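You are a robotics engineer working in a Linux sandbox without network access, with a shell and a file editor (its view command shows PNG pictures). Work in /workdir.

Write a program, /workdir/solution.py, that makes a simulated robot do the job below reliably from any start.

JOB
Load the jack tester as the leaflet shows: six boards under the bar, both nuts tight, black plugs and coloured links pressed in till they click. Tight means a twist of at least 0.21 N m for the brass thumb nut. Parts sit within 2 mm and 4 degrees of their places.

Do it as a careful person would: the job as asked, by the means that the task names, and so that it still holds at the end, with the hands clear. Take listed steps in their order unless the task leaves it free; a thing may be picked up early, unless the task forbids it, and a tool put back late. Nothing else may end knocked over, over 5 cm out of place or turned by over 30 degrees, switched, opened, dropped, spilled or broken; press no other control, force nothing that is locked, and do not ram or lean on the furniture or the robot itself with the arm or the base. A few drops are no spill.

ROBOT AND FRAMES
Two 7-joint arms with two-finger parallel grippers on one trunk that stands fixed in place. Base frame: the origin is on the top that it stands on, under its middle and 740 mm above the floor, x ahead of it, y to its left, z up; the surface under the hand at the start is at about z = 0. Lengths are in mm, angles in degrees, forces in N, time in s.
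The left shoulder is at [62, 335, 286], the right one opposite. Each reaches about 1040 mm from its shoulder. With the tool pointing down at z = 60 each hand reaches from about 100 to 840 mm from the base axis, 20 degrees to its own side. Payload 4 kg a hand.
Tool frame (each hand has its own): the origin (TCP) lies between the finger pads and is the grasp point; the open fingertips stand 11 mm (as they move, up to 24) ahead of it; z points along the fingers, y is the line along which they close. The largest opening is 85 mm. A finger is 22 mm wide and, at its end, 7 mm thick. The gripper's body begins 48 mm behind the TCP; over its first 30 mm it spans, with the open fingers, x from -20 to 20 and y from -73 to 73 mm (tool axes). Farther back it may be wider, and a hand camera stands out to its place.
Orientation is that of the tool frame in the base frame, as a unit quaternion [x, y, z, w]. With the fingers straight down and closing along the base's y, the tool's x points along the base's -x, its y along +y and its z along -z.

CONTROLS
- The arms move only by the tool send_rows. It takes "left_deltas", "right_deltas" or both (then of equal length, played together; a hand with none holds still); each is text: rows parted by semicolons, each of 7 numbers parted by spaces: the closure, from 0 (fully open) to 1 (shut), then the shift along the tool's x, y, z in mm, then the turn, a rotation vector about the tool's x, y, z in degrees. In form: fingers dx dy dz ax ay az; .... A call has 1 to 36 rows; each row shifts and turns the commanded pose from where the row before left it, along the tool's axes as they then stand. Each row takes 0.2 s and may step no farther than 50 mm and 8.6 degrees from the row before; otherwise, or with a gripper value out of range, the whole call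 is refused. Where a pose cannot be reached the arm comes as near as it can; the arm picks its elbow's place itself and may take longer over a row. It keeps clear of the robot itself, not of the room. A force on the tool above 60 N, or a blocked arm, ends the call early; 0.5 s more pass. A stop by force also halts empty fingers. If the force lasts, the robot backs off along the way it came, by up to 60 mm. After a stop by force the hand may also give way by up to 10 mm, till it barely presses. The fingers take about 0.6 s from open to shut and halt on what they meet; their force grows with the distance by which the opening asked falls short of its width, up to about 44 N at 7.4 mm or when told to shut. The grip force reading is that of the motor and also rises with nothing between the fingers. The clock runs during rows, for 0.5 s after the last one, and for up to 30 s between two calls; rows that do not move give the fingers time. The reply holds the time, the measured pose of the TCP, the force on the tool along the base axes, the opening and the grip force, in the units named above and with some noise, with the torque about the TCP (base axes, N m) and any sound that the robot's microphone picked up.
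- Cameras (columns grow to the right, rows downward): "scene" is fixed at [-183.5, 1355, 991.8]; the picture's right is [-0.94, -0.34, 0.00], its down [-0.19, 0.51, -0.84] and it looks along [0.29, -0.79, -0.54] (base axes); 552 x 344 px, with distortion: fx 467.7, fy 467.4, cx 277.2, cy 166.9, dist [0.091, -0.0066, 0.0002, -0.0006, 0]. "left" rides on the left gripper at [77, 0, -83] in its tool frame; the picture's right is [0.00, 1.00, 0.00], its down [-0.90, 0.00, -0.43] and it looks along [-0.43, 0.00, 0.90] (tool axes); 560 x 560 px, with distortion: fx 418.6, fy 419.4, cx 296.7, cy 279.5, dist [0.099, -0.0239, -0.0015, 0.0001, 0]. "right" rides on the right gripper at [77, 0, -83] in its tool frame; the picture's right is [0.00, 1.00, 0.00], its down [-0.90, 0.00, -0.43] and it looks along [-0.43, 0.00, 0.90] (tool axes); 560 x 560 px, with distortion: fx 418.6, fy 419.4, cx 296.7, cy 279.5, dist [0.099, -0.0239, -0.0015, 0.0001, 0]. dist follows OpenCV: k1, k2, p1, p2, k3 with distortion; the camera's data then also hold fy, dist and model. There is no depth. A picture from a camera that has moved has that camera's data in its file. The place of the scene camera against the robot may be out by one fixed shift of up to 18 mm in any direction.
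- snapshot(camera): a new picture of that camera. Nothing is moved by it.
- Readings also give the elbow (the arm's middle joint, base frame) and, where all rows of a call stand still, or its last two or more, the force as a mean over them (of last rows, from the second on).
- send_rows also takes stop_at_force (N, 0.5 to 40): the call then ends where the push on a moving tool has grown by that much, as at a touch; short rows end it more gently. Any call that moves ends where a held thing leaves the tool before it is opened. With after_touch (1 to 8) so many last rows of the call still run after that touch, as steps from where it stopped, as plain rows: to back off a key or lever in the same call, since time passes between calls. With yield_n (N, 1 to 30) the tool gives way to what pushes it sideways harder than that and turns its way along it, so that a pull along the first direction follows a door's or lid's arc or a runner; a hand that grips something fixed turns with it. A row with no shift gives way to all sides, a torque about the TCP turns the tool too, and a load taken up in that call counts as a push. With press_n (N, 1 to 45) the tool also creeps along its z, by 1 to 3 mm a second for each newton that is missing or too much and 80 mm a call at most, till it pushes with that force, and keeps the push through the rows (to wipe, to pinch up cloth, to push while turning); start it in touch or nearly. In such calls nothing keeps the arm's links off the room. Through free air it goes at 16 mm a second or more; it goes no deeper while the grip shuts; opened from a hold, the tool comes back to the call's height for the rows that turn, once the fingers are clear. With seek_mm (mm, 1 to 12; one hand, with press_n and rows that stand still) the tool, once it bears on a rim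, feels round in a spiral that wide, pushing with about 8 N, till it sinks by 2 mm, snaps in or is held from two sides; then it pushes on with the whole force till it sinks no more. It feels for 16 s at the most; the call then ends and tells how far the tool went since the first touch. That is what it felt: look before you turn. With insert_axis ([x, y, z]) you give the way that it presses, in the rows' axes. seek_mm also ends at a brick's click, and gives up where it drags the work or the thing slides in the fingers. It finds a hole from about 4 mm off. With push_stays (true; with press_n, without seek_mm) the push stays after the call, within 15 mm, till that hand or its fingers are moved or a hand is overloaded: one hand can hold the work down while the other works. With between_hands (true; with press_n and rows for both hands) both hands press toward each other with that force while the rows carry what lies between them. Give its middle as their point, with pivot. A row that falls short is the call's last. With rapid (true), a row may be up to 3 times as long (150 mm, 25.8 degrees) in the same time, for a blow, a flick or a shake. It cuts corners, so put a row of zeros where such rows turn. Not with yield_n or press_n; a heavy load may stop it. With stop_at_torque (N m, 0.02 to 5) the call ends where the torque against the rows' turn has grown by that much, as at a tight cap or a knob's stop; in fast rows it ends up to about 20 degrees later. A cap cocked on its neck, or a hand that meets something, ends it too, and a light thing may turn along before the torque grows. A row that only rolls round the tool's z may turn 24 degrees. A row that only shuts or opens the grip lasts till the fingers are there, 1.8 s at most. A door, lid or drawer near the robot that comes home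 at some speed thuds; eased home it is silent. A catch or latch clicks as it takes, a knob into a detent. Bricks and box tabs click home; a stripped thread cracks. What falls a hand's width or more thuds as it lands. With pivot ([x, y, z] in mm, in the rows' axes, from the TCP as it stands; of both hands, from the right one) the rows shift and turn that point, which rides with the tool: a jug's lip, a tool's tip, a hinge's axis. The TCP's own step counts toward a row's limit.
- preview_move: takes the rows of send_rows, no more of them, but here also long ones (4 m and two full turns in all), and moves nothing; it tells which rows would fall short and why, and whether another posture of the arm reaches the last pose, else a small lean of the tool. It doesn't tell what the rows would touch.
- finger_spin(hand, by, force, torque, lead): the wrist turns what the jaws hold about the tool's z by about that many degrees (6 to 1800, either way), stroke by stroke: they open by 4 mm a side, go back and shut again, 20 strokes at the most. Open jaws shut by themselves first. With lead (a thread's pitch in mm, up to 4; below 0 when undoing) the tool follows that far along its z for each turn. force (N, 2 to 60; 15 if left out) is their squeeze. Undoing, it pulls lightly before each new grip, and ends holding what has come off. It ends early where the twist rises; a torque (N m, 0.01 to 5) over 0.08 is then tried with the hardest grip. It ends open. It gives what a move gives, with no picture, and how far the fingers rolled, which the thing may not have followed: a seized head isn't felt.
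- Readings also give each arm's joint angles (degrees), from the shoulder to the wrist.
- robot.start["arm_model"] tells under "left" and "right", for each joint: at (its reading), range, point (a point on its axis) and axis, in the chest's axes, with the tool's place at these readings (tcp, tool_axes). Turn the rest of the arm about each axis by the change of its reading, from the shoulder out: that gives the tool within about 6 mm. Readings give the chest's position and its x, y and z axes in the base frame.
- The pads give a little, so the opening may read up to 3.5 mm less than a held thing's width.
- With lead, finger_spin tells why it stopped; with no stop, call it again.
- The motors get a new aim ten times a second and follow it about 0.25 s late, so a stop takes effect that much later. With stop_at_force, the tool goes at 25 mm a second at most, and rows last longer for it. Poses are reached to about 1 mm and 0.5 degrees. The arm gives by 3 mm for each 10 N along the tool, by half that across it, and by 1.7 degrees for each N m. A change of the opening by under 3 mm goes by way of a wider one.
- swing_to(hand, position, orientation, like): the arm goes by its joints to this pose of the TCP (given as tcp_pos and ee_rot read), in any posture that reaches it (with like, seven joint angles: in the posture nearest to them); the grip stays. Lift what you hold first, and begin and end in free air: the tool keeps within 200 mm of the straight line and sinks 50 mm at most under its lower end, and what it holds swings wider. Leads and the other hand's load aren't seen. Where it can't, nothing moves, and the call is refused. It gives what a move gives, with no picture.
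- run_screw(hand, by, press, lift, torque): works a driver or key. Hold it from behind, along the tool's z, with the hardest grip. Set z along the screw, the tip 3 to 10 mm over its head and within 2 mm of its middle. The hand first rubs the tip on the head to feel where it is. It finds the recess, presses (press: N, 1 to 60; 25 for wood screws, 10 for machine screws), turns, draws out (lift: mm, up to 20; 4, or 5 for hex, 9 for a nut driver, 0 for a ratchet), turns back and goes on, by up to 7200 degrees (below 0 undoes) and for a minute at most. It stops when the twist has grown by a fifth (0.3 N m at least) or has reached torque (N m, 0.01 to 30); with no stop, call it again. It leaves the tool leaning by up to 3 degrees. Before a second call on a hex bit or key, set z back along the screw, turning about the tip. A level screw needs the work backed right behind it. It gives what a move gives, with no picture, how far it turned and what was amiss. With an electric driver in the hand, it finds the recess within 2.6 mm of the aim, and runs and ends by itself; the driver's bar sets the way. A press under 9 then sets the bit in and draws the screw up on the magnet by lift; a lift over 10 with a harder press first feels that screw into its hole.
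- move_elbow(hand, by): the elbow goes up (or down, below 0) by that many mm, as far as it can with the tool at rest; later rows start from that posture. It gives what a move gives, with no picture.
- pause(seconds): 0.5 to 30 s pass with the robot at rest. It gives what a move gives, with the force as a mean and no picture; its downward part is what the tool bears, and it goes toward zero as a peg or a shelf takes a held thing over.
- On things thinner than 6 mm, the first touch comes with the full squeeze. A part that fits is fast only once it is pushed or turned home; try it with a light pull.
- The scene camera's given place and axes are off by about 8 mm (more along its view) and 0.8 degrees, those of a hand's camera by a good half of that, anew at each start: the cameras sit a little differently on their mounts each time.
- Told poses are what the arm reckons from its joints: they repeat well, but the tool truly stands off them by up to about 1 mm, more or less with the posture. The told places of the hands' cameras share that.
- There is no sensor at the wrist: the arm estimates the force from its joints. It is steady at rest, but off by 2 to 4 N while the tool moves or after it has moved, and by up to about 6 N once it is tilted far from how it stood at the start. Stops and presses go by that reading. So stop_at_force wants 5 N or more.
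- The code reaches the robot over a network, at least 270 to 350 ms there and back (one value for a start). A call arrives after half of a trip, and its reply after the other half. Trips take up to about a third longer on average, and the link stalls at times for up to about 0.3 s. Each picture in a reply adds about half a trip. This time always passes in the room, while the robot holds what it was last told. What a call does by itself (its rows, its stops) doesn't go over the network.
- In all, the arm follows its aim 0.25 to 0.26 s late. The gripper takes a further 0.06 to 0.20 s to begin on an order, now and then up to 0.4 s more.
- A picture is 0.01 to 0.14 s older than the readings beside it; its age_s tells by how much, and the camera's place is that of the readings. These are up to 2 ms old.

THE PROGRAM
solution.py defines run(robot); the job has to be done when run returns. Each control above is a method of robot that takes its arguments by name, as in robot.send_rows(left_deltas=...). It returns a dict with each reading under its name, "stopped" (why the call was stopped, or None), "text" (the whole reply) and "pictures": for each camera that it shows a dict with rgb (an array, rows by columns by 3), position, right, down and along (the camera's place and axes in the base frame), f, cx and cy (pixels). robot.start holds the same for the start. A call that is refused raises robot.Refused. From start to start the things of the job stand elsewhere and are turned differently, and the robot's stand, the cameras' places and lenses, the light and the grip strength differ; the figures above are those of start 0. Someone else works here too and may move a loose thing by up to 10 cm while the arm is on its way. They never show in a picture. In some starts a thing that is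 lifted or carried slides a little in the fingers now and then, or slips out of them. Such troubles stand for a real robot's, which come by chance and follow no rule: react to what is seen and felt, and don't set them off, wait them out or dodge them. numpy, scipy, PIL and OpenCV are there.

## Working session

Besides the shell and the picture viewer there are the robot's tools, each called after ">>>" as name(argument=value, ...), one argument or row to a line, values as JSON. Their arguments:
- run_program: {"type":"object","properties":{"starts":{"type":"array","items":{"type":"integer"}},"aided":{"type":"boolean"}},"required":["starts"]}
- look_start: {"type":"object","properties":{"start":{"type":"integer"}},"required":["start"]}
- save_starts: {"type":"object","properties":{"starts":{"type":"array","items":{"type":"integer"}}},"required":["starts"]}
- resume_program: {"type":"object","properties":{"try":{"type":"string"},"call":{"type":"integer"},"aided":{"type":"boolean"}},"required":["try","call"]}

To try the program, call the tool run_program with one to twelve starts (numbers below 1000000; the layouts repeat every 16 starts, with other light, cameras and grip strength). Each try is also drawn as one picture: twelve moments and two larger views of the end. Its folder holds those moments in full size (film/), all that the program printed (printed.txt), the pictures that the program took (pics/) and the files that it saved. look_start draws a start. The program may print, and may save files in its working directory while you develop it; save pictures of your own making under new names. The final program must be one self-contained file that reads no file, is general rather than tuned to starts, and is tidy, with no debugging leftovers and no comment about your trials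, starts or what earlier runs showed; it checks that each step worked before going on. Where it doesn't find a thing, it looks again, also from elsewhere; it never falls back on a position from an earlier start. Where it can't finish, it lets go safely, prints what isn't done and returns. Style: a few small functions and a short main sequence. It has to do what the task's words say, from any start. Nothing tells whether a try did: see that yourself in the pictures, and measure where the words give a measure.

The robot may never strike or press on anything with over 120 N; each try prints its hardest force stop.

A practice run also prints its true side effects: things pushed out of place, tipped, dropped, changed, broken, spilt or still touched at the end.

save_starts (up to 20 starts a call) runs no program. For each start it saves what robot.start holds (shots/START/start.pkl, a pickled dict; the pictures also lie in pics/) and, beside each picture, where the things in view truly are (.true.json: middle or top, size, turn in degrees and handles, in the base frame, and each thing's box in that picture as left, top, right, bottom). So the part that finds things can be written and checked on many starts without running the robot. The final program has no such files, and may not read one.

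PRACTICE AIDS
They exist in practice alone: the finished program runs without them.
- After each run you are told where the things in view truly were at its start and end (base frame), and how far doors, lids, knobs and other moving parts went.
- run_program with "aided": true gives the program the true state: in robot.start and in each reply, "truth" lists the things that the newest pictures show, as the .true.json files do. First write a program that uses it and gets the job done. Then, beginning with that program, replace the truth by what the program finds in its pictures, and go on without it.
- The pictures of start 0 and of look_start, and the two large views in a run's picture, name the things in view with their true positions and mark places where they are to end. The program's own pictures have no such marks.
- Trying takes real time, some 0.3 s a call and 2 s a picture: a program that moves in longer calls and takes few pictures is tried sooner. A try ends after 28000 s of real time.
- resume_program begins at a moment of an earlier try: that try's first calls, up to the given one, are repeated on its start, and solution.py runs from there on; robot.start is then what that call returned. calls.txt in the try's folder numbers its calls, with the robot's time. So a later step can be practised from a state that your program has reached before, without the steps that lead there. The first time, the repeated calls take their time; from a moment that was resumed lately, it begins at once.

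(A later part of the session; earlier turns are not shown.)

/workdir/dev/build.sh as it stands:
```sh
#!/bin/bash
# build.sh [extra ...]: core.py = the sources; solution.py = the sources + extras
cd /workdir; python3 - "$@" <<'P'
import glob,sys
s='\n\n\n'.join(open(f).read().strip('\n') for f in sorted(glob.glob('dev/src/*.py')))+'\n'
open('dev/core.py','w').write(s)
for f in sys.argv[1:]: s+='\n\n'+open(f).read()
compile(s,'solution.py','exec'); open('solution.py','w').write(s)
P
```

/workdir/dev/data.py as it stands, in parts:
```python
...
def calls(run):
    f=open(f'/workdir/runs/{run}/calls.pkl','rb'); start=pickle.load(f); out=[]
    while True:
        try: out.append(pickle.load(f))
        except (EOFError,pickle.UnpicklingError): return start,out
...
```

```bash
cd /workdir/dev; cat src/80_handle.py src/90_job.py
```

```text
# ---------------------------------------------------------------- handling parts

TWISTS = 5 * [0.29] + [0.27, 0.25, 0.24, 0.23, 0.22]  # N m, asked for in turn: tight is 0.21, and a weak grip slips early


def back_off(arm):
    arm.glide(arm.tool @ frame(-HOVER * Z), step=15)
    arm.set_gap(OPEN)


def let_go(arm):
    arm.load = None
    arm.set_gap(min(arm.gap + 7, OPEN))
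    back_off(arm)


def reach_down(cell, arm, joints, tool, gap):
    """Bring the fingers, this far open, from the posture above a frame down to it; returns whether they got there."""
    arm.set_gap(gap)
    cell.travel(arm, joints)
    arm.line_up(tool @ frame(-40 * Z))
    arm.shift(40 * tool[:3, 2], step=4, stop_at_force=8)
    return arm.is_at(tool, 3)


def shove(cell, part):
    """Slide a part out of a tight spot with the shut fingers; returns whether there was a way to try that."""
    for _, arm, joints, tool, stroke in shoves(cell, part)[5 * cell.shoves_at(part)::3][:10]:
        with suppress(NoWay):
            arrived = reach_down(cell, arm, joints, tool, 0)
            cell.shoved.append(part.middle)
            if arrived:
                arm.shift(stroke, step=4, stop_at_force=10)
                arm.shift(-5 * unit(stroke))
                part.pose = moved(part.pose, offset(tool, arm.tool)[0])
            back_off(arm)
            return True
        arm.set_gap(OPEN)
    return False


def take_hold(cell, grip):
    """Close the fingers on a part, and check by the opening that they have it."""
    arm = grip.arm
    cell.tried_grips.append((arm, grip.tool))
    if reach_down(cell, arm, grip.joints, grip.tool, grip.gap):
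        arm.set_gap(0)
        if abs(arm.gap - grip.hold.width) < 2 + (grip.gap - grip.hold.width) / 5:
            return
        arm.set_gap(grip.gap)
    back_off(arm)
    raise Setback(f"the fingers did not get the {grip.part.kind.name}")


def ease_along(arm, way):
    """Push a jammed plug gently sideways till it has reached a hole of the tray, then take the push off."""
    reached = [-np.inf] * 3
    for _ in range(16):
        arm.press(way, 22, 25)
        reached.append(arm.tool[:3, 3] @ way)
        if reached[-1] - reached[-4] < 0.5:
            break
    arm.press(way, 1, 15)


def pull_up(arm, height):
    """Lift the held part, or let go of it if it does not come."""
    name = arm.load.part.kind.name
    if arm.shift(25 * Z, step=4, settle=0, stop_at_force=25)["stopped"]:
        let_go(arm)
        raise Setback(f"the {name} does not come free")
    arm.shift((height - 25) * Z, step=12)


def hover(cell, arm, ways):
    """Carry the held part over the first of these placings that the arm can get to; returns the pose there."""
    for _, pose, joints in islice(ways, 6):
        with suppress(NoWay):
            cell.travel(arm, joints)
            return pose
    raise NoWay(f"there is no way to put the {arm.load.part.kind.name} down")


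def lay_down(cell, arm, seat):
    """Put the held part on the bare bench, turned so that it is easy to take from there."""
    part = arm.load.part
    pose = hover(cell, arm, layings(cell, arm.load, seat))
    arm.glide(pose @ inv(arm.load.in_hand), step=4, stop_at_force=6)
    let_go(arm)
    part.pose = pose


def height_over(arm, goal):
    return arm.load.part.pose[2, 3] - goal[2, 3]


def lower(arm, goal):
    """Lower the held part till it bears on something; returns how far short of its goal that is."""
    arm.shift(-(height_over(arm, goal) + 2) * Z, step=1.5, settle=2, stop_at_force=6)
    return height_over(arm, goal)


def wiggle(arm):
    """Move the held part round in small circles while bearing down on it lightly."""
    angles, swing = np.arange(0, 720, 45), 20 / np.ptp(arm.load.part.kind.points[:, 0]) + 0.5
    shifts = 1.5 * turned(Z, angles)[:, :3, 0] - np.outer(1 + angles / 180, Z)
    arm.glide(*moved(arm.tool, shifts, np.outer(swing * np.sin(np.radians(1.5 * angles)), Z)), moved(arm.tool, -5 * Z), settle=2)


def set_in(arm, goal):
    """Let a board down into its pocket, or the bar over the studs and jacks."""
    height = np.inf
    while height - lower(arm, goal) > 2:
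        height = height_over(arm, goal)
        if height > 0.6:
            wiggle(arm)
        if height_over(arm, goal) < 1.5:
            return True
        arm.shift(6 * Z, step=3)
    return False


def click_in(arm, goal):
    """Press a plug into its socket till it snaps in, feeling for the hole if its pin meets the rim."""
    arm.sounds, entered = [], arm.load.part.kind.pins - 3
    if entered < lower(arm, goal) < 18:
        arm.press(-Z, 24, 2, seek_mm=3)
        entered = 4.5
    if "snap" not in arm.sounds and height_over(arm, goal) < entered:
        arm.press(-Z, 24, 12)
    return "snap" in arm.sounds


def screw_on(arm, goal):
    """Feel the held nut onto the tip of its stud, and tighten it."""
    if norm(arm.load.in_hand[:2, 3]) > 3.5:
        raise Setback("the nut is too far off the hand's axis to be turned")
    if not 4 < lower(arm, goal) < 13:
        return False
    if "sank" not in (arm.press(-Z, 9, 2, seek_mm=4)["stopped"] or "") or not 3 < height_over(arm, goal) < 10.5:
        return False
    tighten(arm, moved(arm.tool, (arm.load.part.middle - arm.tool[:3, 3]) * (1, 1, 0) - height_over(arm, goal) * Z))
    return True


def tighten(arm, tool):
    """Spin a nut down its stud till the twist is high enough. The tool frame is where it holds the tight nut."""
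    arm.load = None
    for twist in TWISTS:
        verdict = arm.call("finger_spin", hand=arm.side, by=600, force=20, torque=twist, lead=THREAD_PITCH)["stopped"] or ""
        arm.fingers = closure(arm.gap)
        if "torque asked" in verdict or any(float(felt) >= 0.24 for felt in re.findall(r"([\d.]+) N m", verdict)):
            return
        if arm.gap < 20:
            break
        arm.line_up(frame(tool[:3, 3]) @ upright(-arm.tool[:3, 2]) @ frame(-arm.tool[:3, 3]) @ arm.tool)
    raise Setback("the nut did not come tight")


def put_in(cell, arm, seat):
    """Carry the held part to its seat and make it fast there."""
    grip, solids = arm.load, cell.obstacles(arm.load.part)
    fasten = {BOARD: set_in, BAR: set_in, NUT: screw_on}.get(seat.kind, click_in)
    for _ in range(3):
        goal = hover(cell, arm, seatings(replace(grip, joints=arm.joints), seat, solids))
        planned = goal @ inv(grip.in_hand)
        measure_load(cell, arm, watch_load(cell, arm))
        if norm(offset(planned, goal @ inv(grip.in_hand))) > 8:
            continue
        if seat.kind is NUT:
            cell.park(cell.other(arm))
        arm.line_up(moved(goal, seat.height * Z) @ inv(grip.in_hand))
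        if fasten(arm, goal):
            grip.part.pose = goal
            return let_go(arm)
        pull_up(arm, seat.height + 15)
    raise Setback(f"the {seat.kind.name} did not go in")


def is_seated(cell, seat, part, views):
    """Whether the pictures show a part in its seat."""
    cover, views = cell.cover(part), [cell.anchored(view) for view in views]
    found = judged(part.kind, fit(part.kind.shape, part.pose, views, cover, (2, 2, 2, 3, 3, 5)), views, cover)
    return found.score > 0.4 and (seat.misfit(found.pose) < (1.5, 1.9, 4)).all()


def confirm(cell, seat, part, views):
    """Check that a part is in its seat, from other sides too if these pictures leave doubt."""
    seat.part, part.seated, closer = None, False, []
    for slant in (35, 50, None):
        if is_seated(cell, seat, part, closer[-2:] or views):
            seat.part, part.seated = part, True
            return
        for _ in range(2 if slant else 0):
            closer.append(cell.look(part.middle + 10 * Z, 280 if part.kind is BAR else 190, slant, apart=closer))
    raise Setback(f"the {seat.kind.name} is not seen in its place")
# ---------------------------------------------------------------- the job

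def choose(cell, seat):
    """The loose part that is easiest to take to a seat. One that lies on the tester is in the way and goes first."""
    def effort(part):
        grip, direct = plan_grip(cell, part, seat)
        doubt = 30 * max(0, 0.7 - part.score) + 4 * cell.tries(part)
        return (grip.cost if grip else 20) + 8 * (not direct) + doubt - 15 * cell.is_over(CASE, part.middle)

    parts = cell.loose(seat.kind)
    return min(parts, key=effort) if len(parts) > 1 else parts[0]


def grasp(cell, part, seat, spare):
    """Close a hand on a part in the best grip that an arm can get to, if any; returns what plan_grip does."""
    for _ in range(10):
        grip, direct = plan_grip(cell, part, seat, 4, spare)
        with suppress(NoWay):
            if grip:
                take_hold(cell, grip)
            return grip, direct
    return None, False


def take(cell, part, seat):
    """Pick a part up, or else a neighbour that is in the way. Returns what plan_grip does."""
    neighbours = [other for other in cell.loose() if other is not part and norm(other.middle - part.middle) < 70]
    for taken, spare in product([part] + neighbours, (1.2, 0.2)):
        grip, direct = grasp(cell, taken, seat, spare)
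        if grip:
            way = cell.way_out(taken)
            if way.any():
                ease_along(grip.arm, way)
            grip.arm.load = grip
            pull_up(grip.arm, 55)
            return grip, direct
    cell.tried_grips.append((None, part.pose))
    raise Setback(f"there is no room to grip the {part.kind.name}")


def retighten(cell, nut, seat):
    """Take hold of a nut that is already on its stud, and turn it till it is tight."""
    nut.pose = seat.poses[0]
    grip, direct = plan_grip(cell, nut, seat)
    if not direct:
        raise Setback("there is no room to turn the nut")
    take_hold(cell, grip)
    cell.park(cell.other(grip.arm))
    tighten(grip.arm, grip.tool)
    let_go(grip.arm)


def fill(cell, seat):
    """Bring a part to a seat, by way of the bench where it needs another grip."""
    part = choose(cell, seat)
    for _ in range(5):
        part = inspect(cell, part)
        for under in cell.seats_under(part, (3, 9, 8) if part.kind is NUT else (1.2, 1.2, 2.5)):
            if part.kind is NUT:
                retighten(cell, part, under)
            return confirm(cell, under, part, cell.snap_both())
        if cell.tries(part) > 2 * cell.shoves_at(part) and shove(cell, part):
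            continue
        grip, direct = take(cell, part, seat)
        if direct:
            put_in(cell, grip.arm, seat)
            return confirm(cell, seat, grip.part, cell.snap_both())
        lay_down(cell, grip.arm, seat)


def empty_hands(cell, seat):
    """Put down whatever is held, and open the fingers."""
    for arm in cell.arms:
        with suppress(Setback):
            if arm.load:
                lay_down(cell, arm, seat)
        with suppress(Setback):
            if arm.load:
                arm.shift(-arm.tool[2, 3] * Z, step=5, stop_at_force=6)
        if arm.fingers:
            let_go(arm)


def audit(cell, seats):
    """Look the tester over, and check that these parts are still in their seats."""
    views = []
    for y in (-70, 70, 0):
        views.append(cell.look(carry(cell.tester, np.array([(0, y, 55)]))[0], 300, 35, apart=views))
    for seat in seats:
        confirm(cell, seat, seat.part, views)


def do_step(cell, seats):
    """Fill the seats of one step of the leaflet, trying again after setbacks."""
    hunts = {seat.kind: hunting_grounds(cell, seat.kind) for seat in seats}
    for _ in range(4 * len(seats) + 12):
        empty = [seat for seat in seats if not seat.part]
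        if empty:
            hunt(cell, empty[0].kind, hunts[empty[0].kind])
        try:
            if not empty:
                return audit(cell, seats)
            fill(cell, empty[0])
        except Setback as setback:
            print(f"Trying again: {setback}.")
            empty_hands(cell, (empty or seats)[0])
    raise Setback("there were too many setbacks")


def run(robot):
    cell = Cell(robot)
    try:
        survey(cell, learn_station(cell))
        for seats in cell.steps:
            do_step(cell, seats)
        print("The tester is loaded.")
    except Setback as setback:
        missing = [seat.kind.name for seats in cell.steps for seat in seats if not seat.part]
        print(f"Not done, because {setback}:", ", ".join(missing) if cell.steps else "everything")
    for arm in cell.arms:
        with suppress(Setback):
            cell.park(arm)
```

```bash
cd /workdir/dev; cat endtruth.py; cat nt.sh; ls ../runs | tail -20; ls ../runs/029_start158
```

```text
"""truth of the last pictures of aided harness runs, against the seats"""
from data import *
for d in sorted(glob.glob(f'/workdir/runs/{sys.argv[1]}_*')):
    run=os.path.basename(d); s=int(run[9:]); _,cs=calls(run)
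    T=[t for n,k,r in [c for c in cs if c[0]=='snapshot'][-3:] for t in r['truth'] if t['name'] in NAMES]; worst=0; miss=[]
    for seat in sum(leaflet_steps(tester0(s)),[]):
        t,e=match(Part(seat.kind,seat.poses[0]),T)
        if e>2: miss.append((seat.kind.name,round(e,1)))
        else: worst=max(worst,e)
    print(s,f'worst {worst:.1f}',miss,'snaps',sum(1 for c in cs if isinstance(c[2],dict) and c[2].get('heard')=='snap'),{c[2].get('heard') for c in cs if isinstance(c[2],dict)}-{None,'snap'})
#!/bin/bash
# nt.sh run from to [pattern]: notes only
awk -v a=$2 -v b=$3 '$1 ~ /^[0-9]+$/ {n=$1; next} n>=a && n<=b && !/review -> *$/ && !/fill ===/ && !/is_seated -> True/ && !/audit/ {$1=""; print n $0}' /workdir/runs/$1/trace.txt | grep -E "${4:-.}" | tr -s ' ' | cut -c1-${5:-150}
023_start139
023_start140
024_start150
024_start151
024_start152
024_start153
024_start154
024_start155
024_start156
024_start157
024_start158
024_start159
024_start160
024_start161
025_start158
026_start158
027_start158
028_start158
029_start150
029_start158
calls.pkl
calls.txt
film
film.png
pics
printed.txt
raw
solution.py
states
trace.txt
```

```bash
cd /workdir/dev; for s in 150 158; do echo == $s; grep -n -i -E "seek|sank|finger_spin|snap\b" ../runs/029_start$s/trace.txt | grep -v snapshot | cut -c1-260 | head -40; done
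```

```text
== 150
374:302 [460+4.2] send_ l n=2 {'press_n': 9,'insert_axis': [0.006692892482518229,-0.002664601311737314,0.9999740522083895],'seek_mm': 4} t=669.3 p=[296.1,137.1,89.9] F=[-1.6,-1.5,0.0] gap=28.1/33.0 q=[41,22,1,130,1,28,115] the left tool went since the first to
450:367 [661+5.8] send_ l n=2 {'press_n': 9,'insert_axis': [0.011125791382673339,-0.004897130952362468,0.9999261147077539],'seek_mm': 4} t=990.2 p=[296.6,-146.3,89.4] F=[-1.8,-1.5,1.3] gap=27.6/32.9 q=[63,42,-1,87,1,50,2] the left tool went since the first tou
518:424 [866+4.9] send_ r n=12 {'press_n': 24,'insert_axis': [-0.8615010213984609,-0.0024177443321482103,0.5077500808879838]} t=1283.7 p=[311.2,80.8,78.6] F=[-1.1,-5.5,23.9] gap=13.2/32.6 q=[24,58,-3,97,-60,69,154] heard: snap
590:483 [959+5.3] send_ l n=12 {'press_n': 24,'insert_axis': [-0.8604867404395764,-0.0025058958011668657,0.5094666721326397]} t=1408.2 p=[296.1,33.1,77.8] F=[-3.6,-0.7,24.3] gap=12.4/32.5 q=[81,68,26,69,6,99,-148] heard: snap
661:540 [1038+5.6] send_ r n=12 {'press_n': 24,'insert_axis': [-0.8693310790940112,0.0024563930687630745,0.4942240798001797]} t=1523.6 p=[310.9,-1.8,78.3] F=[-0.5,-3.0,24.0] gap=12.4/32.7 q=[-2,60,-26,107,-43,54,150] heard: snap
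736:603 [1136+6.1] send_ r n=12 {'press_n': 24,'insert_axis': [0.8665399412631768,0.003945129005582418,0.49909214194649454]} t=1667.0 p=[277.4,-14.0,79.9] F=[-2.1,-1.0,24.0] gap=12.8/32.6 q=[79,58,-20,106,62,84,8] heard: snap
807:662 [1235+6.6] send_ r n=12 {'press_n': 24,'insert_axis': [0.8625351669917777,-0.0014714937513243995,0.5059949806160201]} t=1811.7 p=[303.6,-84.8,77.3] F=[-0.2,-2.6,24.4] gap=12.8/32.8 q=[-4,53,-2,128,-70,59,1] heard: snap
1100:867 [1824+7.5] send_ l n=12 {'press_n': 24,'insert_axis': [-0.8608192859882035,-0.004578726893672098,0.5088901572351269]} t=2449.4 p=[276.5,-111.7,78.8] F=[-7.4,5.1,23.8] gap=12.8/32.7 q=[96,59,3,91,56,73,-150] heard: snap
1177:926 [1905+2.5] send_ r n=2 {'press_n': 24,'insert_axis': [0.25807530171257276,-1.4160755257622267e-06,0.966124804900464],'seek_mm': 3} t=2568.4 p=[359.8,-91.3,70.2] F=[-1.5,0.1,-0.1] gap=12.8/32.8 q=[46,37,0,106,14,49,33] the right tool went since the fir
1220:961 [1948+2.3] send_ r n=2 {'press_n': 24,'insert_axis': [-0.26222827008659066,-0.002713998010156088,0.965002056258014],'seek_mm': 3} t=2644.5 p=[359.7,-9.0,69.8] F=[-1.3,-0.2,-1.0] gap=12.8/32.5 q=[34,33,-6,117,-23,22,72] the right tool went since the fi
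1300:1025 [2020+2.4] send_ r n=12 {'press_n': 24,'insert_axis': [-0.7042966520097377,-0.0008003541293345722,0.7099053355209711]} t=2778.7 p=[341.2,85.0,67.2] F=[-7.1,-5.2,23.7] gap=32.9/32.8 q=[85,47,4,112,76,44,-150] heard: snap
== 158
626:501 [753+14.0] send_ l n=2 {'press_n': 9,'insert_axis': [0.008945729482057395,0.004393966382967771,0.9999503322582872],'seek_mm': 4} t=1133.1 p=[295.8,637.4,90.5] F=[-2.0,1.1,8.2] gap=27.6/27.8 q=[-54,29,-2,115,2,36,102] the left tool went since the first 
645:518 [791+5.9] send_ l n=2 {'press_n': 9,'insert_axis': [0.012482672546019234,-0.001893571153117141,0.9999202954607916],'seek_mm': 4} t=1174.7 p=[295.3,637.8,90.3] F=[0.8,0.8,1.2] gap=27.6/27.8 q=[-55,29,-3,115,2,36,105] the left tool went since the first t
700:566 [983+5.0] send_ l n=2 {'press_n': 9,'insert_axis': [-0.0011597968884184825,0.002566268732492856,0.9999960345601229],'seek_mm': 4} t=1468.1 p=[297.0,352.0,91.3] F=[0.9,3.5,-0.1] gap=27.9/27.8 q=[-3,16,2,141,1,23,47] the left tool went since the first to
780:635 [1214+3.3] send_ l n=12 {'press_n': 24,'insert_axis': [0.012579551576956078,0.0010107456601647974,0.9999203634666776]} t=1802.4 p=[293.9,596.4,83.0] F=[-5.6,-4.1,23.9] gap=12.9/28.3 q=[-48,27,1,122,0,31,76] heard: snap
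820:667 [1269+3.9] send_ r n=12 {'press_n': 24,'insert_axis': [-0.8637382425820337,0.0036586714468536067,0.5039274376579865]} t=1879.5 p=[300.7,539.2,77.0] F=[-5.3,-8.2,23.6] gap=12.9/27.8 q=[61,75,-8,48,-83,28,109] heard: snap
857:696 [1319+5.7] send_ r n=12 {'press_n': 24,'insert_axis': [-0.8607598582052914,-0.0004377498505498551,0.5090110753976528]} t=1945.6 p=[303.2,498.3,77.3] F=[-5.8,-8.0,23.4] gap=12.9/27.2 q=[56,74,-11,52,-76,36,112] heard: snap
932:759 [1418+5.7] send_ l n=12 {'press_n': 24,'insert_axis': [0.8637178753159557,-0.0047053013806877785,0.5039536605667303]} t=2085.6 p=[278.4,482.1,76.6] F=[-5.2,-0.1,24.1] gap=12.3/27.7 q=[-96,55,1,140,-68,55,16] heard: snap
972:790 [1485+5.9] send_ l n=12 {'press_n': 24,'insert_axis': [0.8690596983001019,0.0010796874178352956,0.49470604915001326]} t=2162.7 p=[315.6,423.7,76.9] F=[-0.6,3.2,21.3] gap=12.9/27.7 q=[6,58,1,97,22,84,11] heard: snap
1035:841 [1577+5.7] send_ l n=12 {'press_n': 24,'insert_axis': [-0.8631505624813143,-0.0012493785832921663,0.5049450916103113]} t=2275.0 p=[317.2,389.6,76.2] F=[2.3,2.2,23.6] gap=12.9/27.9 q=[18,62,26,92,-1,88,-154] heard: snap
1091:881 [1637+2.4] send_ l n=12 {'press_n': 24,'insert_axis': [-0.0027092166364331097,0.011650029374758283,0.9999284659218297]} t=2360.7 p=[359.1,405.2,67.1] F=[-7.6,0.3,26.0] gap=32.1/27.5 q=[-9,26,6,131,-5,23,-7] heard: snap
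1135:917 [1680+2.7] send_ l n=2 {'press_n': 24,'insert_axis': [0.7178212026416381,-0.0017989144760189786,0.696225168278783],'seek_mm': 3} t=2445.2 p=[359.4,484.5,69.9] F=[-0.8,2.4,-1.3] gap=12.9/27.6 q=[18,43,7,133,71,44,7] the left tool went since the first t
1179:953 [1724+2.5] send_ l n=12 {'press_n': 24,'insert_axis': [-0.5000337419304841,0.005270343441773186,0.8659898847047828]} t=2517.4 p=[359.1,592.4,70.1] F=[-1.9,-0.3,22.6] gap=12.9/27.6 q=[-55,47,-1,92,-18,67,155] heard: snap
```

```bash
cd /workdir/dev; for s in 150 158; do echo == $s; grep -E "'press_n': 9|finger_s| finge" ../runs/029_start$s/trace.txt | sed -E "s/\{'press_n.*seek_mm': 4\}//; s/q=\[[^]]*\]//" | cut -c1-400 | head -30; done
```

```text
== 150
302 [460+4.2] send_ l n=2  t=669.3 p=[296.1,137.1,89.9] F=[-1.6,-1.5,0.0] gap=28.1/33.0  the left tool went since the first touch: [-0.2,-0.1,-0.1] | stopped in row 2 (left hand): it sank and bears again,or is held from two sides; the commanded pose is now the measured one
303 [464+25.4] finge l {'by': 600,'force': 20,'torque': 0.29,'lead': 1.25} t=716.5 p=[295.9,137.2,87.4] F=[-0.4,-0.8,-0.5] gap=42.0/0.0  fingers rolled: 600.0 | strokes: 5
305 [490+27.2] finge l {'by': 600,'force': 20,'torque': 0.29,'lead': 1.25} t=774.1 p=[296.4,137.7,79.5] F=[-1.3,-1.1,0.3] gap=41.2/0.0  fingers rolled: 600.0 | strokes: 5
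309 [520+34.6] finge l {'by': 600,'force': 20,'torque': 0.29,'lead': 1.25} t=825.0 p=[296.7,137.3,80.2] F=[-0.6,-1.0,-1.3] gap=41.5/0.1  fingers rolled: 600.0 | strokes: 5
311 [555+36.2] finge l {'by': 600,'force': 20,'torque': 0.29,'lead': 1.25} t=867.5 p=[296.5,137.3,81.1] F=[-2.0,-0.3,-1.1] gap=42.0/0.1  fingers rolled: 380.0 | strokes: 5 | stopped: the twist at the wrist rose to the torque asked for
367 [661+5.8] send_ l n=2  t=990.2 p=[296.6,-146.3,89.4] F=[-1.8,-1.5,1.3] gap=27.6/32.9  the left tool went since the first touch: [-0.3,0.5,-0.2] | stopped in row 2 (left hand): it sank and bears again,or is held from two sides; the commanded pose is now the measured one
368 [667+27.8] finge l {'by': 600,'force': 20,'torque': 0.29,'lead': 1.25} t=1037.3 p=[296.4,-146.0,87.7] F=[-0.8,0.1,-0.9] gap=41.5/0.0  fingers rolled: 600.0 | strokes: 5
374 [698+25.3] finge l {'by': 600,'force': 20,'torque': 0.29,'lead': 1.25} t=1091.1 p=[295.9,-147.1,80.0] F=[-0.9,-1.0,0.5] gap=41.2/0.0  fingers rolled: 600.0 | strokes: 5
380 [727+34.9] finge l {'by': 600,'force': 20,'torque': 0.29,'lead': 1.25} t=1144.6 p=[296.4,-147.0,80.4] F=[-1.8,-0.6,0.2] gap=41.2/0.0  fingers rolled: 600.0 | strokes: 4
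386 [765+36.2] finge l {'by': 600,'force': 20,'torque': 0.29,'lead': 1.25} t=1191.8 p=[296.3,-146.7,80.2] F=[-1.8,-0.1,0.4] gap=41.5/0.0  fingers rolled: 342.0 | strokes: 4 | stopped: the twist at the wrist rose to the torque asked for
      # PRINT Trying again: the fingers did not get the red link.
== 158
501 [753+14.0] send_ l n=2  t=1133.1 p=[295.8,637.4,90.5] F=[-2.0,1.1,8.2] gap=27.6/27.8  the left tool went since the first touch: [0.7,0.3,-0.7]
518 [791+5.9] send_ l n=2  t=1174.7 p=[295.3,637.8,90.3] F=[0.8,0.8,1.2] gap=27.6/27.8  the left tool went since the first touch: [-0.2,0.2,-0.5] | stopped in row 2 (left hand): it sank and bears again,or is held from two sides; the commanded pose is now the measured one
519 [797+26.5] finge l {'by': 600,'force': 20,'torque': 0.29,'lead': 1.25} t=1221.3 p=[295.9,636.7,86.7] F=[-0.9,2.7,-0.9] gap=41.7/0.0  fingers rolled: 600.0 | strokes: 5
521 [825+29.6] finge l {'by': 600,'force': 20,'torque': 0.29,'lead': 1.25} t=1278.8 p=[295.9,636.3,79.5] F=[-2.6,1.4,-2.0] gap=41.1/0.0  fingers rolled: 600.0 | strokes: 5
527 [858+36.0] finge l {'by': 600,'force': 20,'torque': 0.29,'lead': 1.25} t=1333.3 p=[296.3,636.4,80.5] F=[-2.3,0.9,-0.3] gap=41.7/0.1  fingers rolled: 600.0 | strokes: 5
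530 [895+43.0] finge l {'by': 600,'force': 20,'torque': 0.29,'lead': 1.25} t=1386.0 p=[296.3,636.9,81.8] F=[2.1,-0.7,-1.8] gap=41.7/0.0  fingers rolled: 355.0 | strokes: 6 | stopped: the twist at the wrist rose to the torque asked for
566 [983+5.0] send_ l n=2  t=1468.1 p=[297.0,352.0,91.3] F=[0.9,3.5,-0.1] gap=27.9/27.8  the left tool went since the first touch: [0.0,-0.3,-0.4] | stopped in row 2 (left hand): it sank and bears again,or is held from two sides; the commanded pose is now the measured one
567 [988+26.0] finge l {'by': 600,'force': 20,'torque': 0.29,'lead': 1.25} t=1516.1 p=[295.7,353.7,88.6] F=[-1.6,-0.9,-1.2] gap=42.0/0.1  fingers rolled: 600.0 | strokes: 5
569 [1014+23.9] finge l {'by': 600,'force': 20,'torque': 0.29,'lead': 1.25} t=1564.9 p=[296.1,353.6,79.5] F=[2.0,-0.5,-1.2] gap=41.7/0.0  fingers rolled: 600.0 | strokes: 5
575 [1041+33.2] finge l {'by': 600,'force': 20,'torque': 0.29,'lead': 1.25} t=1619.6 p=[296.1,353.0,80.8] F=[-0.6,0.4,-1.1] gap=41.7/0.1  fingers rolled: 600.0 | strokes: 5
581 [1078+39.7] finge l {'by': 600,'force': 20,'torque': 0.29,'lead': 1.25} t=1668.8 p=[295.9,353.4,81.6] F=[-1.4,-0.2,-1.4] gap=41.7/0.1  fingers rolled: 363.0 | strokes: 4 | stopped: the twist at the wrist rose to the torque asked for
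```

```bash
cd /workdir/dev; cat > /tmp/t.py <<'E'
from data import *
for run in ('029_start150','029_start158'):
    _,cs=calls(run)
    T=[c for c in cs if c[0]=='snapshot'][-1][2]['truth']
    for t in T: print(run, t['name'], {k:v for k,v in t.items() if k not in('name','box')})
E
PYTHONPATH=. python3 /tmp/t.py | cut -c1-250; cat ../runs/029_start150/printed.txt | tail; 
```

```text
The tester is loaded.
real 2047 s, cpu 360 sTraceback (most recent call last):
  File "/tmp/t.py", line 1, in <module>
    from data import *
  File "/workdir/dev/data.py", line 2, in <module>
    from core import *
  File "/workdir/dev/core.py", line 13, in <module>
    import cv2
ModuleNotFoundError: No module named 'cv2'
```

```bash
cd /workdir/dev; cp /tmp/t.py t_tmp.py; python3 t_tmp.py | cut -c1-250
```

```text
029_start150 jack board {'centre': [289.0, -25.0, 45.0], 'size': [30.0, 44.0, 19.0], 'yaw': -90.0, 'tilt': 0, 'foot_top_z': [36.0, 55.0]}
029_start150 jack board {'centre': [289.0, 95.0, 45.0], 'size': [30.0, 44.0, 19.0], 'yaw': -90.0, 'tilt': 0, 'foot_top_z': [36.0, 55.0]}
029_start150 jack board {'centre': [289.0, -65.0, 45.0], 'size': [30.0, 44.0, 19.0], 'yaw': -90.0, 'tilt': 0, 'foot_top_z': [36.0, 55.0]}
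029_start150 jack board {'centre': [289.0, -105.0, 45.0], 'size': [30.0, 44.0, 19.0], 'yaw': -90.0, 'tilt': 0, 'foot_top_z': [36.0, 55.0]}
029_start150 jack board {'centre': [289.0, 15.0, 45.0], 'size': [30.0, 44.0, 19.0], 'yaw': -90.0, 'tilt': 0, 'foot_top_z': [36.0, 55.0]}
029_start150 jack board {'centre': [289.0, 55.0, 45.0], 'size': [30.0, 44.0, 19.0], 'yaw': -90.0, 'tilt': 0, 'foot_top_z': [36.0, 55.0]}
029_start150 clamp bar {'centre': [297.0, -4.0, 50.0], 'size': [312.0, 26.0, 8.0], 'yaw': -90.0, 'tilt': 0, 'foot_top_z': [46.0, 54.0]}
029_start150 brass thumb nut {'centre': [297.0, 137.0, 62.0], 'size': [28.0, 28.0, 15.0], 'yaw': -10.0, 'tilt': 0, 'foot_top_z': [54.0, 69.0]}
029_start150 brass thumb nut {'centre': [297.0, -147.0, 62.0], 'size': [28.0, 28.0, 15.0], 'yaw': 153.0, 'tilt': 0, 'foot_top_z': [54.0, 69.0]}
029_start150 black test plug {'centre': [297.0, 95.0, 62.0], 'size': [13.0, 13.0, 43.0], 'yaw': -132.0, 'tilt': 0, 'foot_top_z': [41.0, 84.0]}
029_start150 black test plug {'centre': [297.0, -25.0, 62.0], 'size': [13.0, 13.0, 43.0], 'yaw': 49.0, 'tilt': 0, 'foot_top_z': [41.0, 84.0]}
029_start150 black test plug {'centre': [297.0, 15.0, 62.0], 'size': [13.0, 13.0, 43.0], 'yaw': -155.0, 'tilt': 0, 'foot_top_z': [41.0, 84.0]}
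029_start150 black test plug {'centre': [297.0, 55.0, 63.0], 'size': [13.0, 13.0, 43.0], 'yaw': -126.0, 'tilt': 0, 'foot_top_z': [41.0, 84.0]}
029_start150 black test plug {'centre': [297.0, -65.0, 62.0], 'size': [13.0, 13.0, 43.0], 'yaw': 152.0, 'tilt': 0, 'foot_top_z': [40.0, 84.0]}
029_start150 black test plug {'centre': [297.0, -105.0, 62.0], 'size': [13.0, 13.0, 43.0], 'yaw': 72.0, 'tilt': 0, 'foot_top_z': [40.0, 84.0]}
029_start150 red link plug {'centre': [360.0, 85.0, 43.0], 'size': [33.0, 13.0, 39.0], 'yaw': -90.0, 'tilt': 1, 'foot_top_z': [24.0, 63.0]}
029_start158 jack board {'centre': [289.0, 395.0, 45.0], 'size': [30.0, 44.0, 19.0], 'yaw': -90.0, 'tilt': 0, 'foot_top_z': [36.0, 55.0]}
029_start158 jack board {'centre': [289.0, 475.0, 45.0], 'size': [30.0, 44.0, 19.0], 'yaw': -90.0, 'tilt': 0, 'foot_top_z': [36.0, 55.0]}
029_start158 jack board {'centre': [289.0, 435.0, 45.0], 'size': [30.0, 44.0, 19.0], 'yaw': -90.0, 'tilt': 0, 'foot_top_z': [36.0, 55.0]}
029_start158 jack board {'centre': [289.0, 515.0, 45.0], 'size': [30.0, 44.0, 19.0], 'yaw': -90.0, 'tilt': 0, 'foot_top_z': [36.0, 55.0]}
029_start158 jack board {'centre': [289.0, 595.0, 45.0], 'size': [30.0, 44.0, 19.0], 'yaw': -90.0, 'tilt': 0, 'foot_top_z': [36.0, 55.0]}
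029_start158 jack board {'centre': [289.0, 555.0, 45.0], 'size': [30.0, 44.0, 19.0], 'yaw': -90.0, 'tilt': 0, 'foot_top_z': [36.0, 55.0]}
029_start158 clamp bar {'centre': [298.0, 495.0, 50.0], 'size': [312.0, 26.0, 8.0], 'yaw': -90.0, 'tilt': 0, 'foot_top_z': [46.0, 54.0]}
029_start158 brass thumb nut {'centre': [297.0, 637.0, 62.0], 'size': [28.0, 28.0, 15.0], 'yaw': 6.0, 'tilt': 0, 'foot_top_z': [54.0, 69.0]}
029_start158 brass thumb nut {'centre': [297.0, 353.0, 62.0], 'size': [28.0, 28.0, 15.0], 'yaw': -82.0, 'tilt': 0, 'foot_top_z': [54.0, 69.0]}
029_start158 black test plug {'centre': [297.0, 435.0, 62.0], 'size': [13.0, 13.0, 43.0], 'yaw': -119.0, 'tilt': 0, 'foot_top_z': [40.0, 83.0]}
029_start158 black test plug {'centre': [297.0, 475.0, 62.0], 'size': [13.0, 13.0, 43.0], 'yaw': 50.0, 'tilt': 0, 'foot_top_z': [41.0, 84.0]}
029_start158 black test plug {'centre': [297.0, 555.0, 63.0], 'size': [13.0, 13.0, 43.0], 'yaw': -177.0, 'tilt': 0, 'foot_top_z': [41.0, 84.0]}
029_start158 black test plug {'centre': [297.0, 395.0, 62.0], 'size': [13.0, 13.0, 43.0], 'yaw': -88.0, 'tilt': 0, 'foot_top_z': [40.0, 84.0]}
029_start158 black test plug {'centre': [297.0, 515.0, 62.0], 'size': [13.0, 13.0, 43.0], 'yaw': -149.0, 'tilt': 0, 'foot_top_z': [41.0, 84.0]}
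029_start158 black test plug {'centre': [297.0, 595.0, 62.0], 'size': [13.0, 13.0, 43.0], 'yaw': -30.0, 'tilt': 0, 'foot_top_z': [41.0, 84.0]}
029_start158 red link plug {'centre': [360.0, 585.0, 43.0], 'size': [33.0, 13.0, 39.0], 'yaw': -90.0, 'tilt': 0, 'foot_top_z': [24.0, 63.0]}
```

```bash
cd /workdir; rm dev/t_tmp.py; cp -r dev/src keep/src_030; cd dev; ./build.sh; python3 lint.py; cmp core.py ../solution.py && cp ../solution.py ../keep/solution_030.py; cat src/10_geometry.py src/20_models.py
```

```text
undefined set()
209 [(32, 'route'), (28, 'free_grips'), (26, 'look'), (26, 'layings'), (22, 'holds_of'), (21, 'shoves')] maxline 137 lines 2044
"""Load the jack tester: six boards, the clamp bar, two thumb nuts, six test plugs, three links.

The hand cameras are calibrated on the tester. Parts are found by fitting their shapes to the
pictures, and every grip is planned against a model of the bench. Lengths are in mm, angles in
degrees, forces in N. A frame is a 4 x 4 matrix; most helpers also take stacks of frames.
"""
import re
from contextlib import suppress
from dataclasses import dataclass, field, replace
from functools import cached_property, lru_cache
from itertools import combinations, islice, product

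import cv2
import numpy as np
from numpy.linalg import inv, norm
from scipy.sparse.csgraph import dijkstra
from scipy.spatial import ConvexHull
from scipy.spatial.transform import Rotation

X, Y, Z = np.eye(3)


class Setback(Exception):
    """A step did not work out."""


class NoWay(Setback):
    """An arm cannot get to where it should go."""


# ---------------------------------------------------------------- geometry

def frame(at=(0, 0, 0), turn=(0, 0, 0)):
    """The frame at a place, turned by a rotation vector."""
    at, turn = np.broadcast_arrays(np.asarray(at, float), np.asarray(turn, float))
    T = np.tile(np.eye(4), at.shape[:-1] + (1, 1))
    axes = Rotation.from_rotvec(np.radians(turn).reshape(-1, 3)).as_matrix()
    T[..., :3, :3], T[..., :3, 3] = axes.reshape(at.shape + (3,)), at
    return T


def turned(axis, angle):
    return frame(turn=np.multiply.outer(angle, axis))


ROLLS, HALF_TURN = turned(Z, np.arange(0, 360, 15)), turned(Z, np.array([0, 180]))


def moved(T, shift=(0, 0, 0), turn=(0, 0, 0)):
    """T shifted, and turned about its own origin, along the outer axes."""
    return frame(T[..., :3, 3] + shift, turn) @ frame(-T[..., :3, 3]) @ T


def offset(A, B):
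    """The shift and the turn that take A to B, as moved() wants them."""
    turn = Rotation.from_matrix(B[:3, :3] @ A[:3, :3].T).as_rotvec(degrees=True)
    return B[:3, 3] - A[:3, 3], turn


def combined(*stacks):
    """Every product of one frame from each stack."""
    result = np.eye(4)[None]
    for stack in stacks:
        result = (result[:, None] @ np.reshape(stack, (-1, 4, 4))).reshape(-1, 4, 4)
    return result


def carry(T, points):
    """Points given in the frame T, in outer coordinates."""
    return points @ np.swapaxes(T[..., :3, :3], -1, -2) + T[..., None, :3, 3]


def unit(vector):
    return vector / np.maximum(norm(vector, axis=-1, keepdims=True), 1e-9)


def angle_between(a, b):
    return np.degrees(np.arccos(np.clip(np.sum(unit(a) * unit(b), -1), -1, 1)))


class Solid:
    """A convex body of one colour."""

    def __init__(self, points, colour=None, planes=None):
        self.points, self.colour = np.asarray(points, float), colour
        if planes is None:
            planes = np.unique(ConvexHull(self.points).equations.round(5), axis=0)
        self.planes = planes
        self.low, self.high = self.points.min(0), self.points.max(0)

    def at(self, T):
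        return Solid(carry(T, self.points), self.colour, self.planes @ inv(T))

    def distance(self, points):
        return (points @ self.planes[:, :3].T + self.planes[:, 3]).max(-1)


def placed(solids, T):
    return [solid.at(T) for solid in solids]


def prism(corners, z, colour=None):
    return Solid([(x, y, height) for x, y in corners for height in z], colour)


def box(x, y, z, colour=None):
    return prism(product(x, y), z, colour)


def circle(x, y, radius, corners=20):
    angles = np.arange(corners) * 2 * np.pi / corners
    return np.c_[x + radius * np.cos(angles), y + radius * np.sin(angles)]


def rounded_box(x, y, radius, z, colour=None):
    middles = product((x[0] + radius, x[1] - radius), (y[0] + radius, y[1] - radius))
    return prism(np.vstack([circle(*middle, radius, 12) for middle in middles]), z, colour)


def lathed(x, y, profile, colour=None):
    """An upright round body from (radius, height) pairs."""
    corners = 20 if max(profile)[0] > 3 else 12
    return Solid([(*p, z) for radius, z in profile for p in circle(x, y, radius, corners)], colour)


def post(x, y, radius, z, colour=None):
    return lathed(x, y, [(radius, height) for height in z], colour)


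def capsule(a, b, radius):
    ball = 1.08 * radius * unit(np.array([p for p in product((-1, 0, 1), repeat=3) if any(p)]))
    return Solid(np.vstack([ball + a, ball + b]))


def lattice(x, y, z, step):
    """Points that cover the faces of a box."""
    ticks = [np.linspace(a, b, int(np.ceil(abs(b - a) / step)) + 1) for a, b in (x, y, z)]
    points = np.array(list(product(*ticks)))
    return points[((points == points[0]) | (points == points[-1])).any(1)]


def clearance(points, solids, radii=0.0, enough=20.0):
    """For each set of points (or balls) the gap to the nearest solid, at most `enough`."""
    flat = points.reshape(-1, 3)
    radii = np.broadcast_to(radii, points.shape[:-1]).ravel()
    gaps = np.full(len(flat), float(enough))
    if len(flat):
        reach = radii + enough
        low, high = (flat - reach[:, None]).T.copy(), (flat + reach[:, None]).T.copy()
        least, most = low.min(1), high.max(1)
        for solid in solids:
            if (solid.low > most).any() or (solid.high < least).any():
                continue
            near = np.flatnonzero((low[2] < solid.high[2]) & (low[1] < solid.high[1]) & (high[1] > solid.low[1]))
            near = near[(low[0, near] < solid.high[0]) & (high[0, near] > solid.low[0])]
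            gaps[near] = np.minimum(gaps[near], solid.distance(flat[near]) - radii[near])
    return gaps.reshape(points.shape[:-1]).min(-1)


def first_hits(eye, points, solids):
    """Where each ray from the eye enters each solid: 1 is at its point, inf is a miss."""
    planes = np.vstack([solid.planes for solid in solids]).astype(np.float32)
    starts = np.cumsum([0] + [len(solid.planes) for solid in solids[:-1]])
    rate = planes[:, :3] @ (points - eye).T.astype(np.float32)
    rate[np.abs(rate) < 1e-9] = 1e-9
    cut = -(planes[:, :3] @ eye + planes[:, 3]).astype(np.float32)[:, None] / rate
    ends = list(starts[1:]) + [len(planes)]
    entering, leaving = np.where(rate < 0, cut, 0), np.where(rate > 0, cut, np.inf)
    enter = np.array([entering[a:b].max(0) for a, b in zip(starts, ends)])
    leave = np.array([leaving[a:b].min(0) for a, b in zip(starts, ends)])
    return np.where(enter < leave, enter, np.inf).T


def hidden(eye, points, solids):
    """Which points lie behind a solid, seen from the eye."""
    if not len(points):
        return np.zeros(0, bool)
    middle, spread = (points.min(0) + points.max(0)) / 2, np.ptp(points, axis=0) / 2
    cuts = (np.array([(solid.low - spread, solid.high + spread) for solid in solids]) - eye) / (middle - eye + 1e-9)
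    crossed = np.maximum(cuts.min(1).max(1), 0) < np.minimum(cuts.max(1).min(1), 1)
    near = [solid for solid, on_the_way in zip(solids, crossed) if on_the_way]
    return first_hits(eye, points, near or solids[:1]).min(1) < 1 - 3 / norm(points - eye, axis=1)


def directions(count):
    """Unit vectors spread evenly over the sphere."""
    z, angle = 1 - (2 * np.arange(count) + 1) / count, np.arange(count) * np.pi * (3 - 5 ** 0.5)
    return np.c_[np.sqrt(1 - z * z) * np.cos(angle), np.sqrt(1 - z * z) * np.sin(angle), z]


def upright(up):
    """The least turn that takes a vector to the vertical."""
    return frame(turn=unit(np.cross(up, Z) + 1e-7 * X) * angle_between(up, Z)[..., None])
# ---------------------------------------------------------------- shapes of the parts and the station
# The tester's frame lies on the bench under its middle, with x toward the link sockets.

DECK, DECK_TINT = 36.0, (0.95, 1, 1.03)
JACK_X, JACK_YS, STUD_YS = -18.0, (100, 60, 20, -20, -60, -100), (142, -142)
SOCKET_X, SOCKET_YS = 45.0, {"blue": -90, "yellow": 0, "red": 90}
STUD_TOP, THREAD_PITCH = 64.0, 1.25
CASE, TRAY = box((-75, 75), (-165, 165), (0, DECK)), box((-95, 105), (-321, -195), (0, 17))
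TRAY_HOLES = np.array(list(product((-65, -23, 17, 36), (-298.5, -258.5, -218.5), [5])))


def board_shape():
    corners = [(-6, -22), (15, -22), (15, 22), (-15, 22), (-15, -13)]
    return [prism(corners, (0.1, 1.5)), prism(corners, (1.5, 1.6), "white"), prism(corners, (0, 0.1), "white"),
            post(0, 8, 9, (1.6, 10), "black"),
            box((-13.3, -8), (3, 13), (1.6, 6.5), "black"),
            box((8, 13.3), (5, 11), (1.6, 5.5), "black"),
            lathed(0, 8, [(5.5, 10), (5.5, 18), (4.5, 18.8)], "pin")]


def bar_shape():
    holes = [(x, 6.3) for x in JACK_YS] + [(x, 4.6) for x in STUD_YS]
    return [rounded_box((-156, 156), (-13, 13), 3, (-3.8, 3.8))] + [
        solid for side in (1, -1) for solid in
        [rounded_box((-156, 156), (-13, 13), 3, (3.8 * side, 4 * side), "steel")]
        + [post(x, 0, radius, (4 * side, 4.05 * side), "hole") for x, radius in holes]]


def nut_shape():
    return [post(0, 0, 13.8, (-2.5, 7.5), "brass"), post(0, 0, 8, (-7.5, -2.5), "brass")] + [
        post(0, 0, 4.15, (7.5 * side, 7.55 * side), "hole") for side in (1, -1)]


def plug_shape():
    return [lathed(0, 0, [(6.4, -3), (6.4, 19.6), (4.8, 21.3)], "black"),
            post(0, 0, 6.5, (-8, -3), "pin"),
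            lathed(0, 0, [(0.7, -21.5), (1.75, -19.5), (1.75, -8)], "brass")]


def link_shape(colour):
    core, chamfers = rounded_box((-16.5, 16.5), (-6.5, 6.5), 4, (-3.6, 18.6)), rounded_box((-15.6, 15.6), (-5.6, 5.6), 3.1, (-4.5, 19.5))
    return [Solid(np.vstack([core.points, chamfers.points]), colour)] + [
        lathed(x, 0, [(1, -19.5), (1.7, -18), (1.7, -4.5)], "pin") for x in (-9.5, 9.5)]


def nest_shape():
    """The orange frame with its pockets, and the sockets: what the tester is located by."""
    z = (DECK + 0.3, DECK + 2.3)
    ribs = [(-126.3, -115.4), (115.4, 126.3)] + [(y + 15.4, y + 24.6) for y in JACK_YS[1:]]
    solids = [box(x, (-126.3, 126.3), z, "orange") for x in ((-57.3, -48.4), (-3.6, 5.3))]
    solids += [box((-50, 0), y, z, "orange") for y in ribs]
    solids += [prism([(-50, y + 4.6), (-50, y + 17), (-37.6, y + 17)], z, "orange") for y in JACK_YS]
    return solids + [post(SOCKET_X, y + side, 7.5, (DECK + 1.6, DECK + 2), colour)
                     for colour, y in SOCKET_YS.items() for side in (-9.5, 9.5)]


def fixture_shapes():
    """The tester and the holders that are screwed down round it."""
    solids = [CASE, TRAY, box((-95, 105), (195, 321), (0, 6)), box((118, 162), (-145, 145), (0, 5)),
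              box((-85, 85), (-545, -365), (0, 12))]
    solids += [box((123, 157), (y - 5, y + 5), (5, 17)) for y in (-121, 121)]
    solids += [post(77, y, 3.5, (17, 26)) for y in (-234, -286)]
    for y in STUD_YS:
        solids += [post(JACK_X, y, 9, (DECK, DECK + 10)), post(JACK_X, y, 4, (DECK + 10, STUD_TOP))]
    return solids


def easel(x, y):
    """The room taken by a leaflet that leans back from a foot line at x."""
    return Solid([(x + back, side, z) for side in y for back, z in ((-4, 0), (131, 274), (200, 274), (200, 0))])


def neighbour_shapes():
    """The walls, and the other kits on both sides, all to be left alone."""
    solids = [post(x, y, 8, (12, top)) for x, top in ((55, 22), (0, 22), (-55, 38)) for y in (-392, -434, -476, -518)]
    return solids + [box((-4, 14), (-392, -366), (12, 24)), post(0, -518, 10, (12, 36)),
                     box((112, 178), (-664, -496), (0, 36)), box((-74, 26), (-782, -576), (0, 24)),
                     box((-90, 180), (-1050, -690), (0, 60)),
                     box((-200, 440), (630, 1500), (0, 170)), easel(150, (630, 1500)),
                     box((435, 600), (-1500, 1500), (0, 1500)), box((-900, 600), (-1500, -1290), (0, 1500))]


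BENCH = box((-900, 1500), (-2000, 2000), (-50, 0))
MAST = [post(0, 0, 48, (0, 62)), box((-110, 64), (-28, 34), (55, 92)), capsule((0, 0, 90), (-150, 0, 760), 28)]
BEHIND = [box((-900, -330), (-2000, 2000), (0, 1500)),
          Solid([(x, y, z) for y in (-25, 25) for x, z in ((10, 0), (-330, 0), (-330, 1500))])]
```

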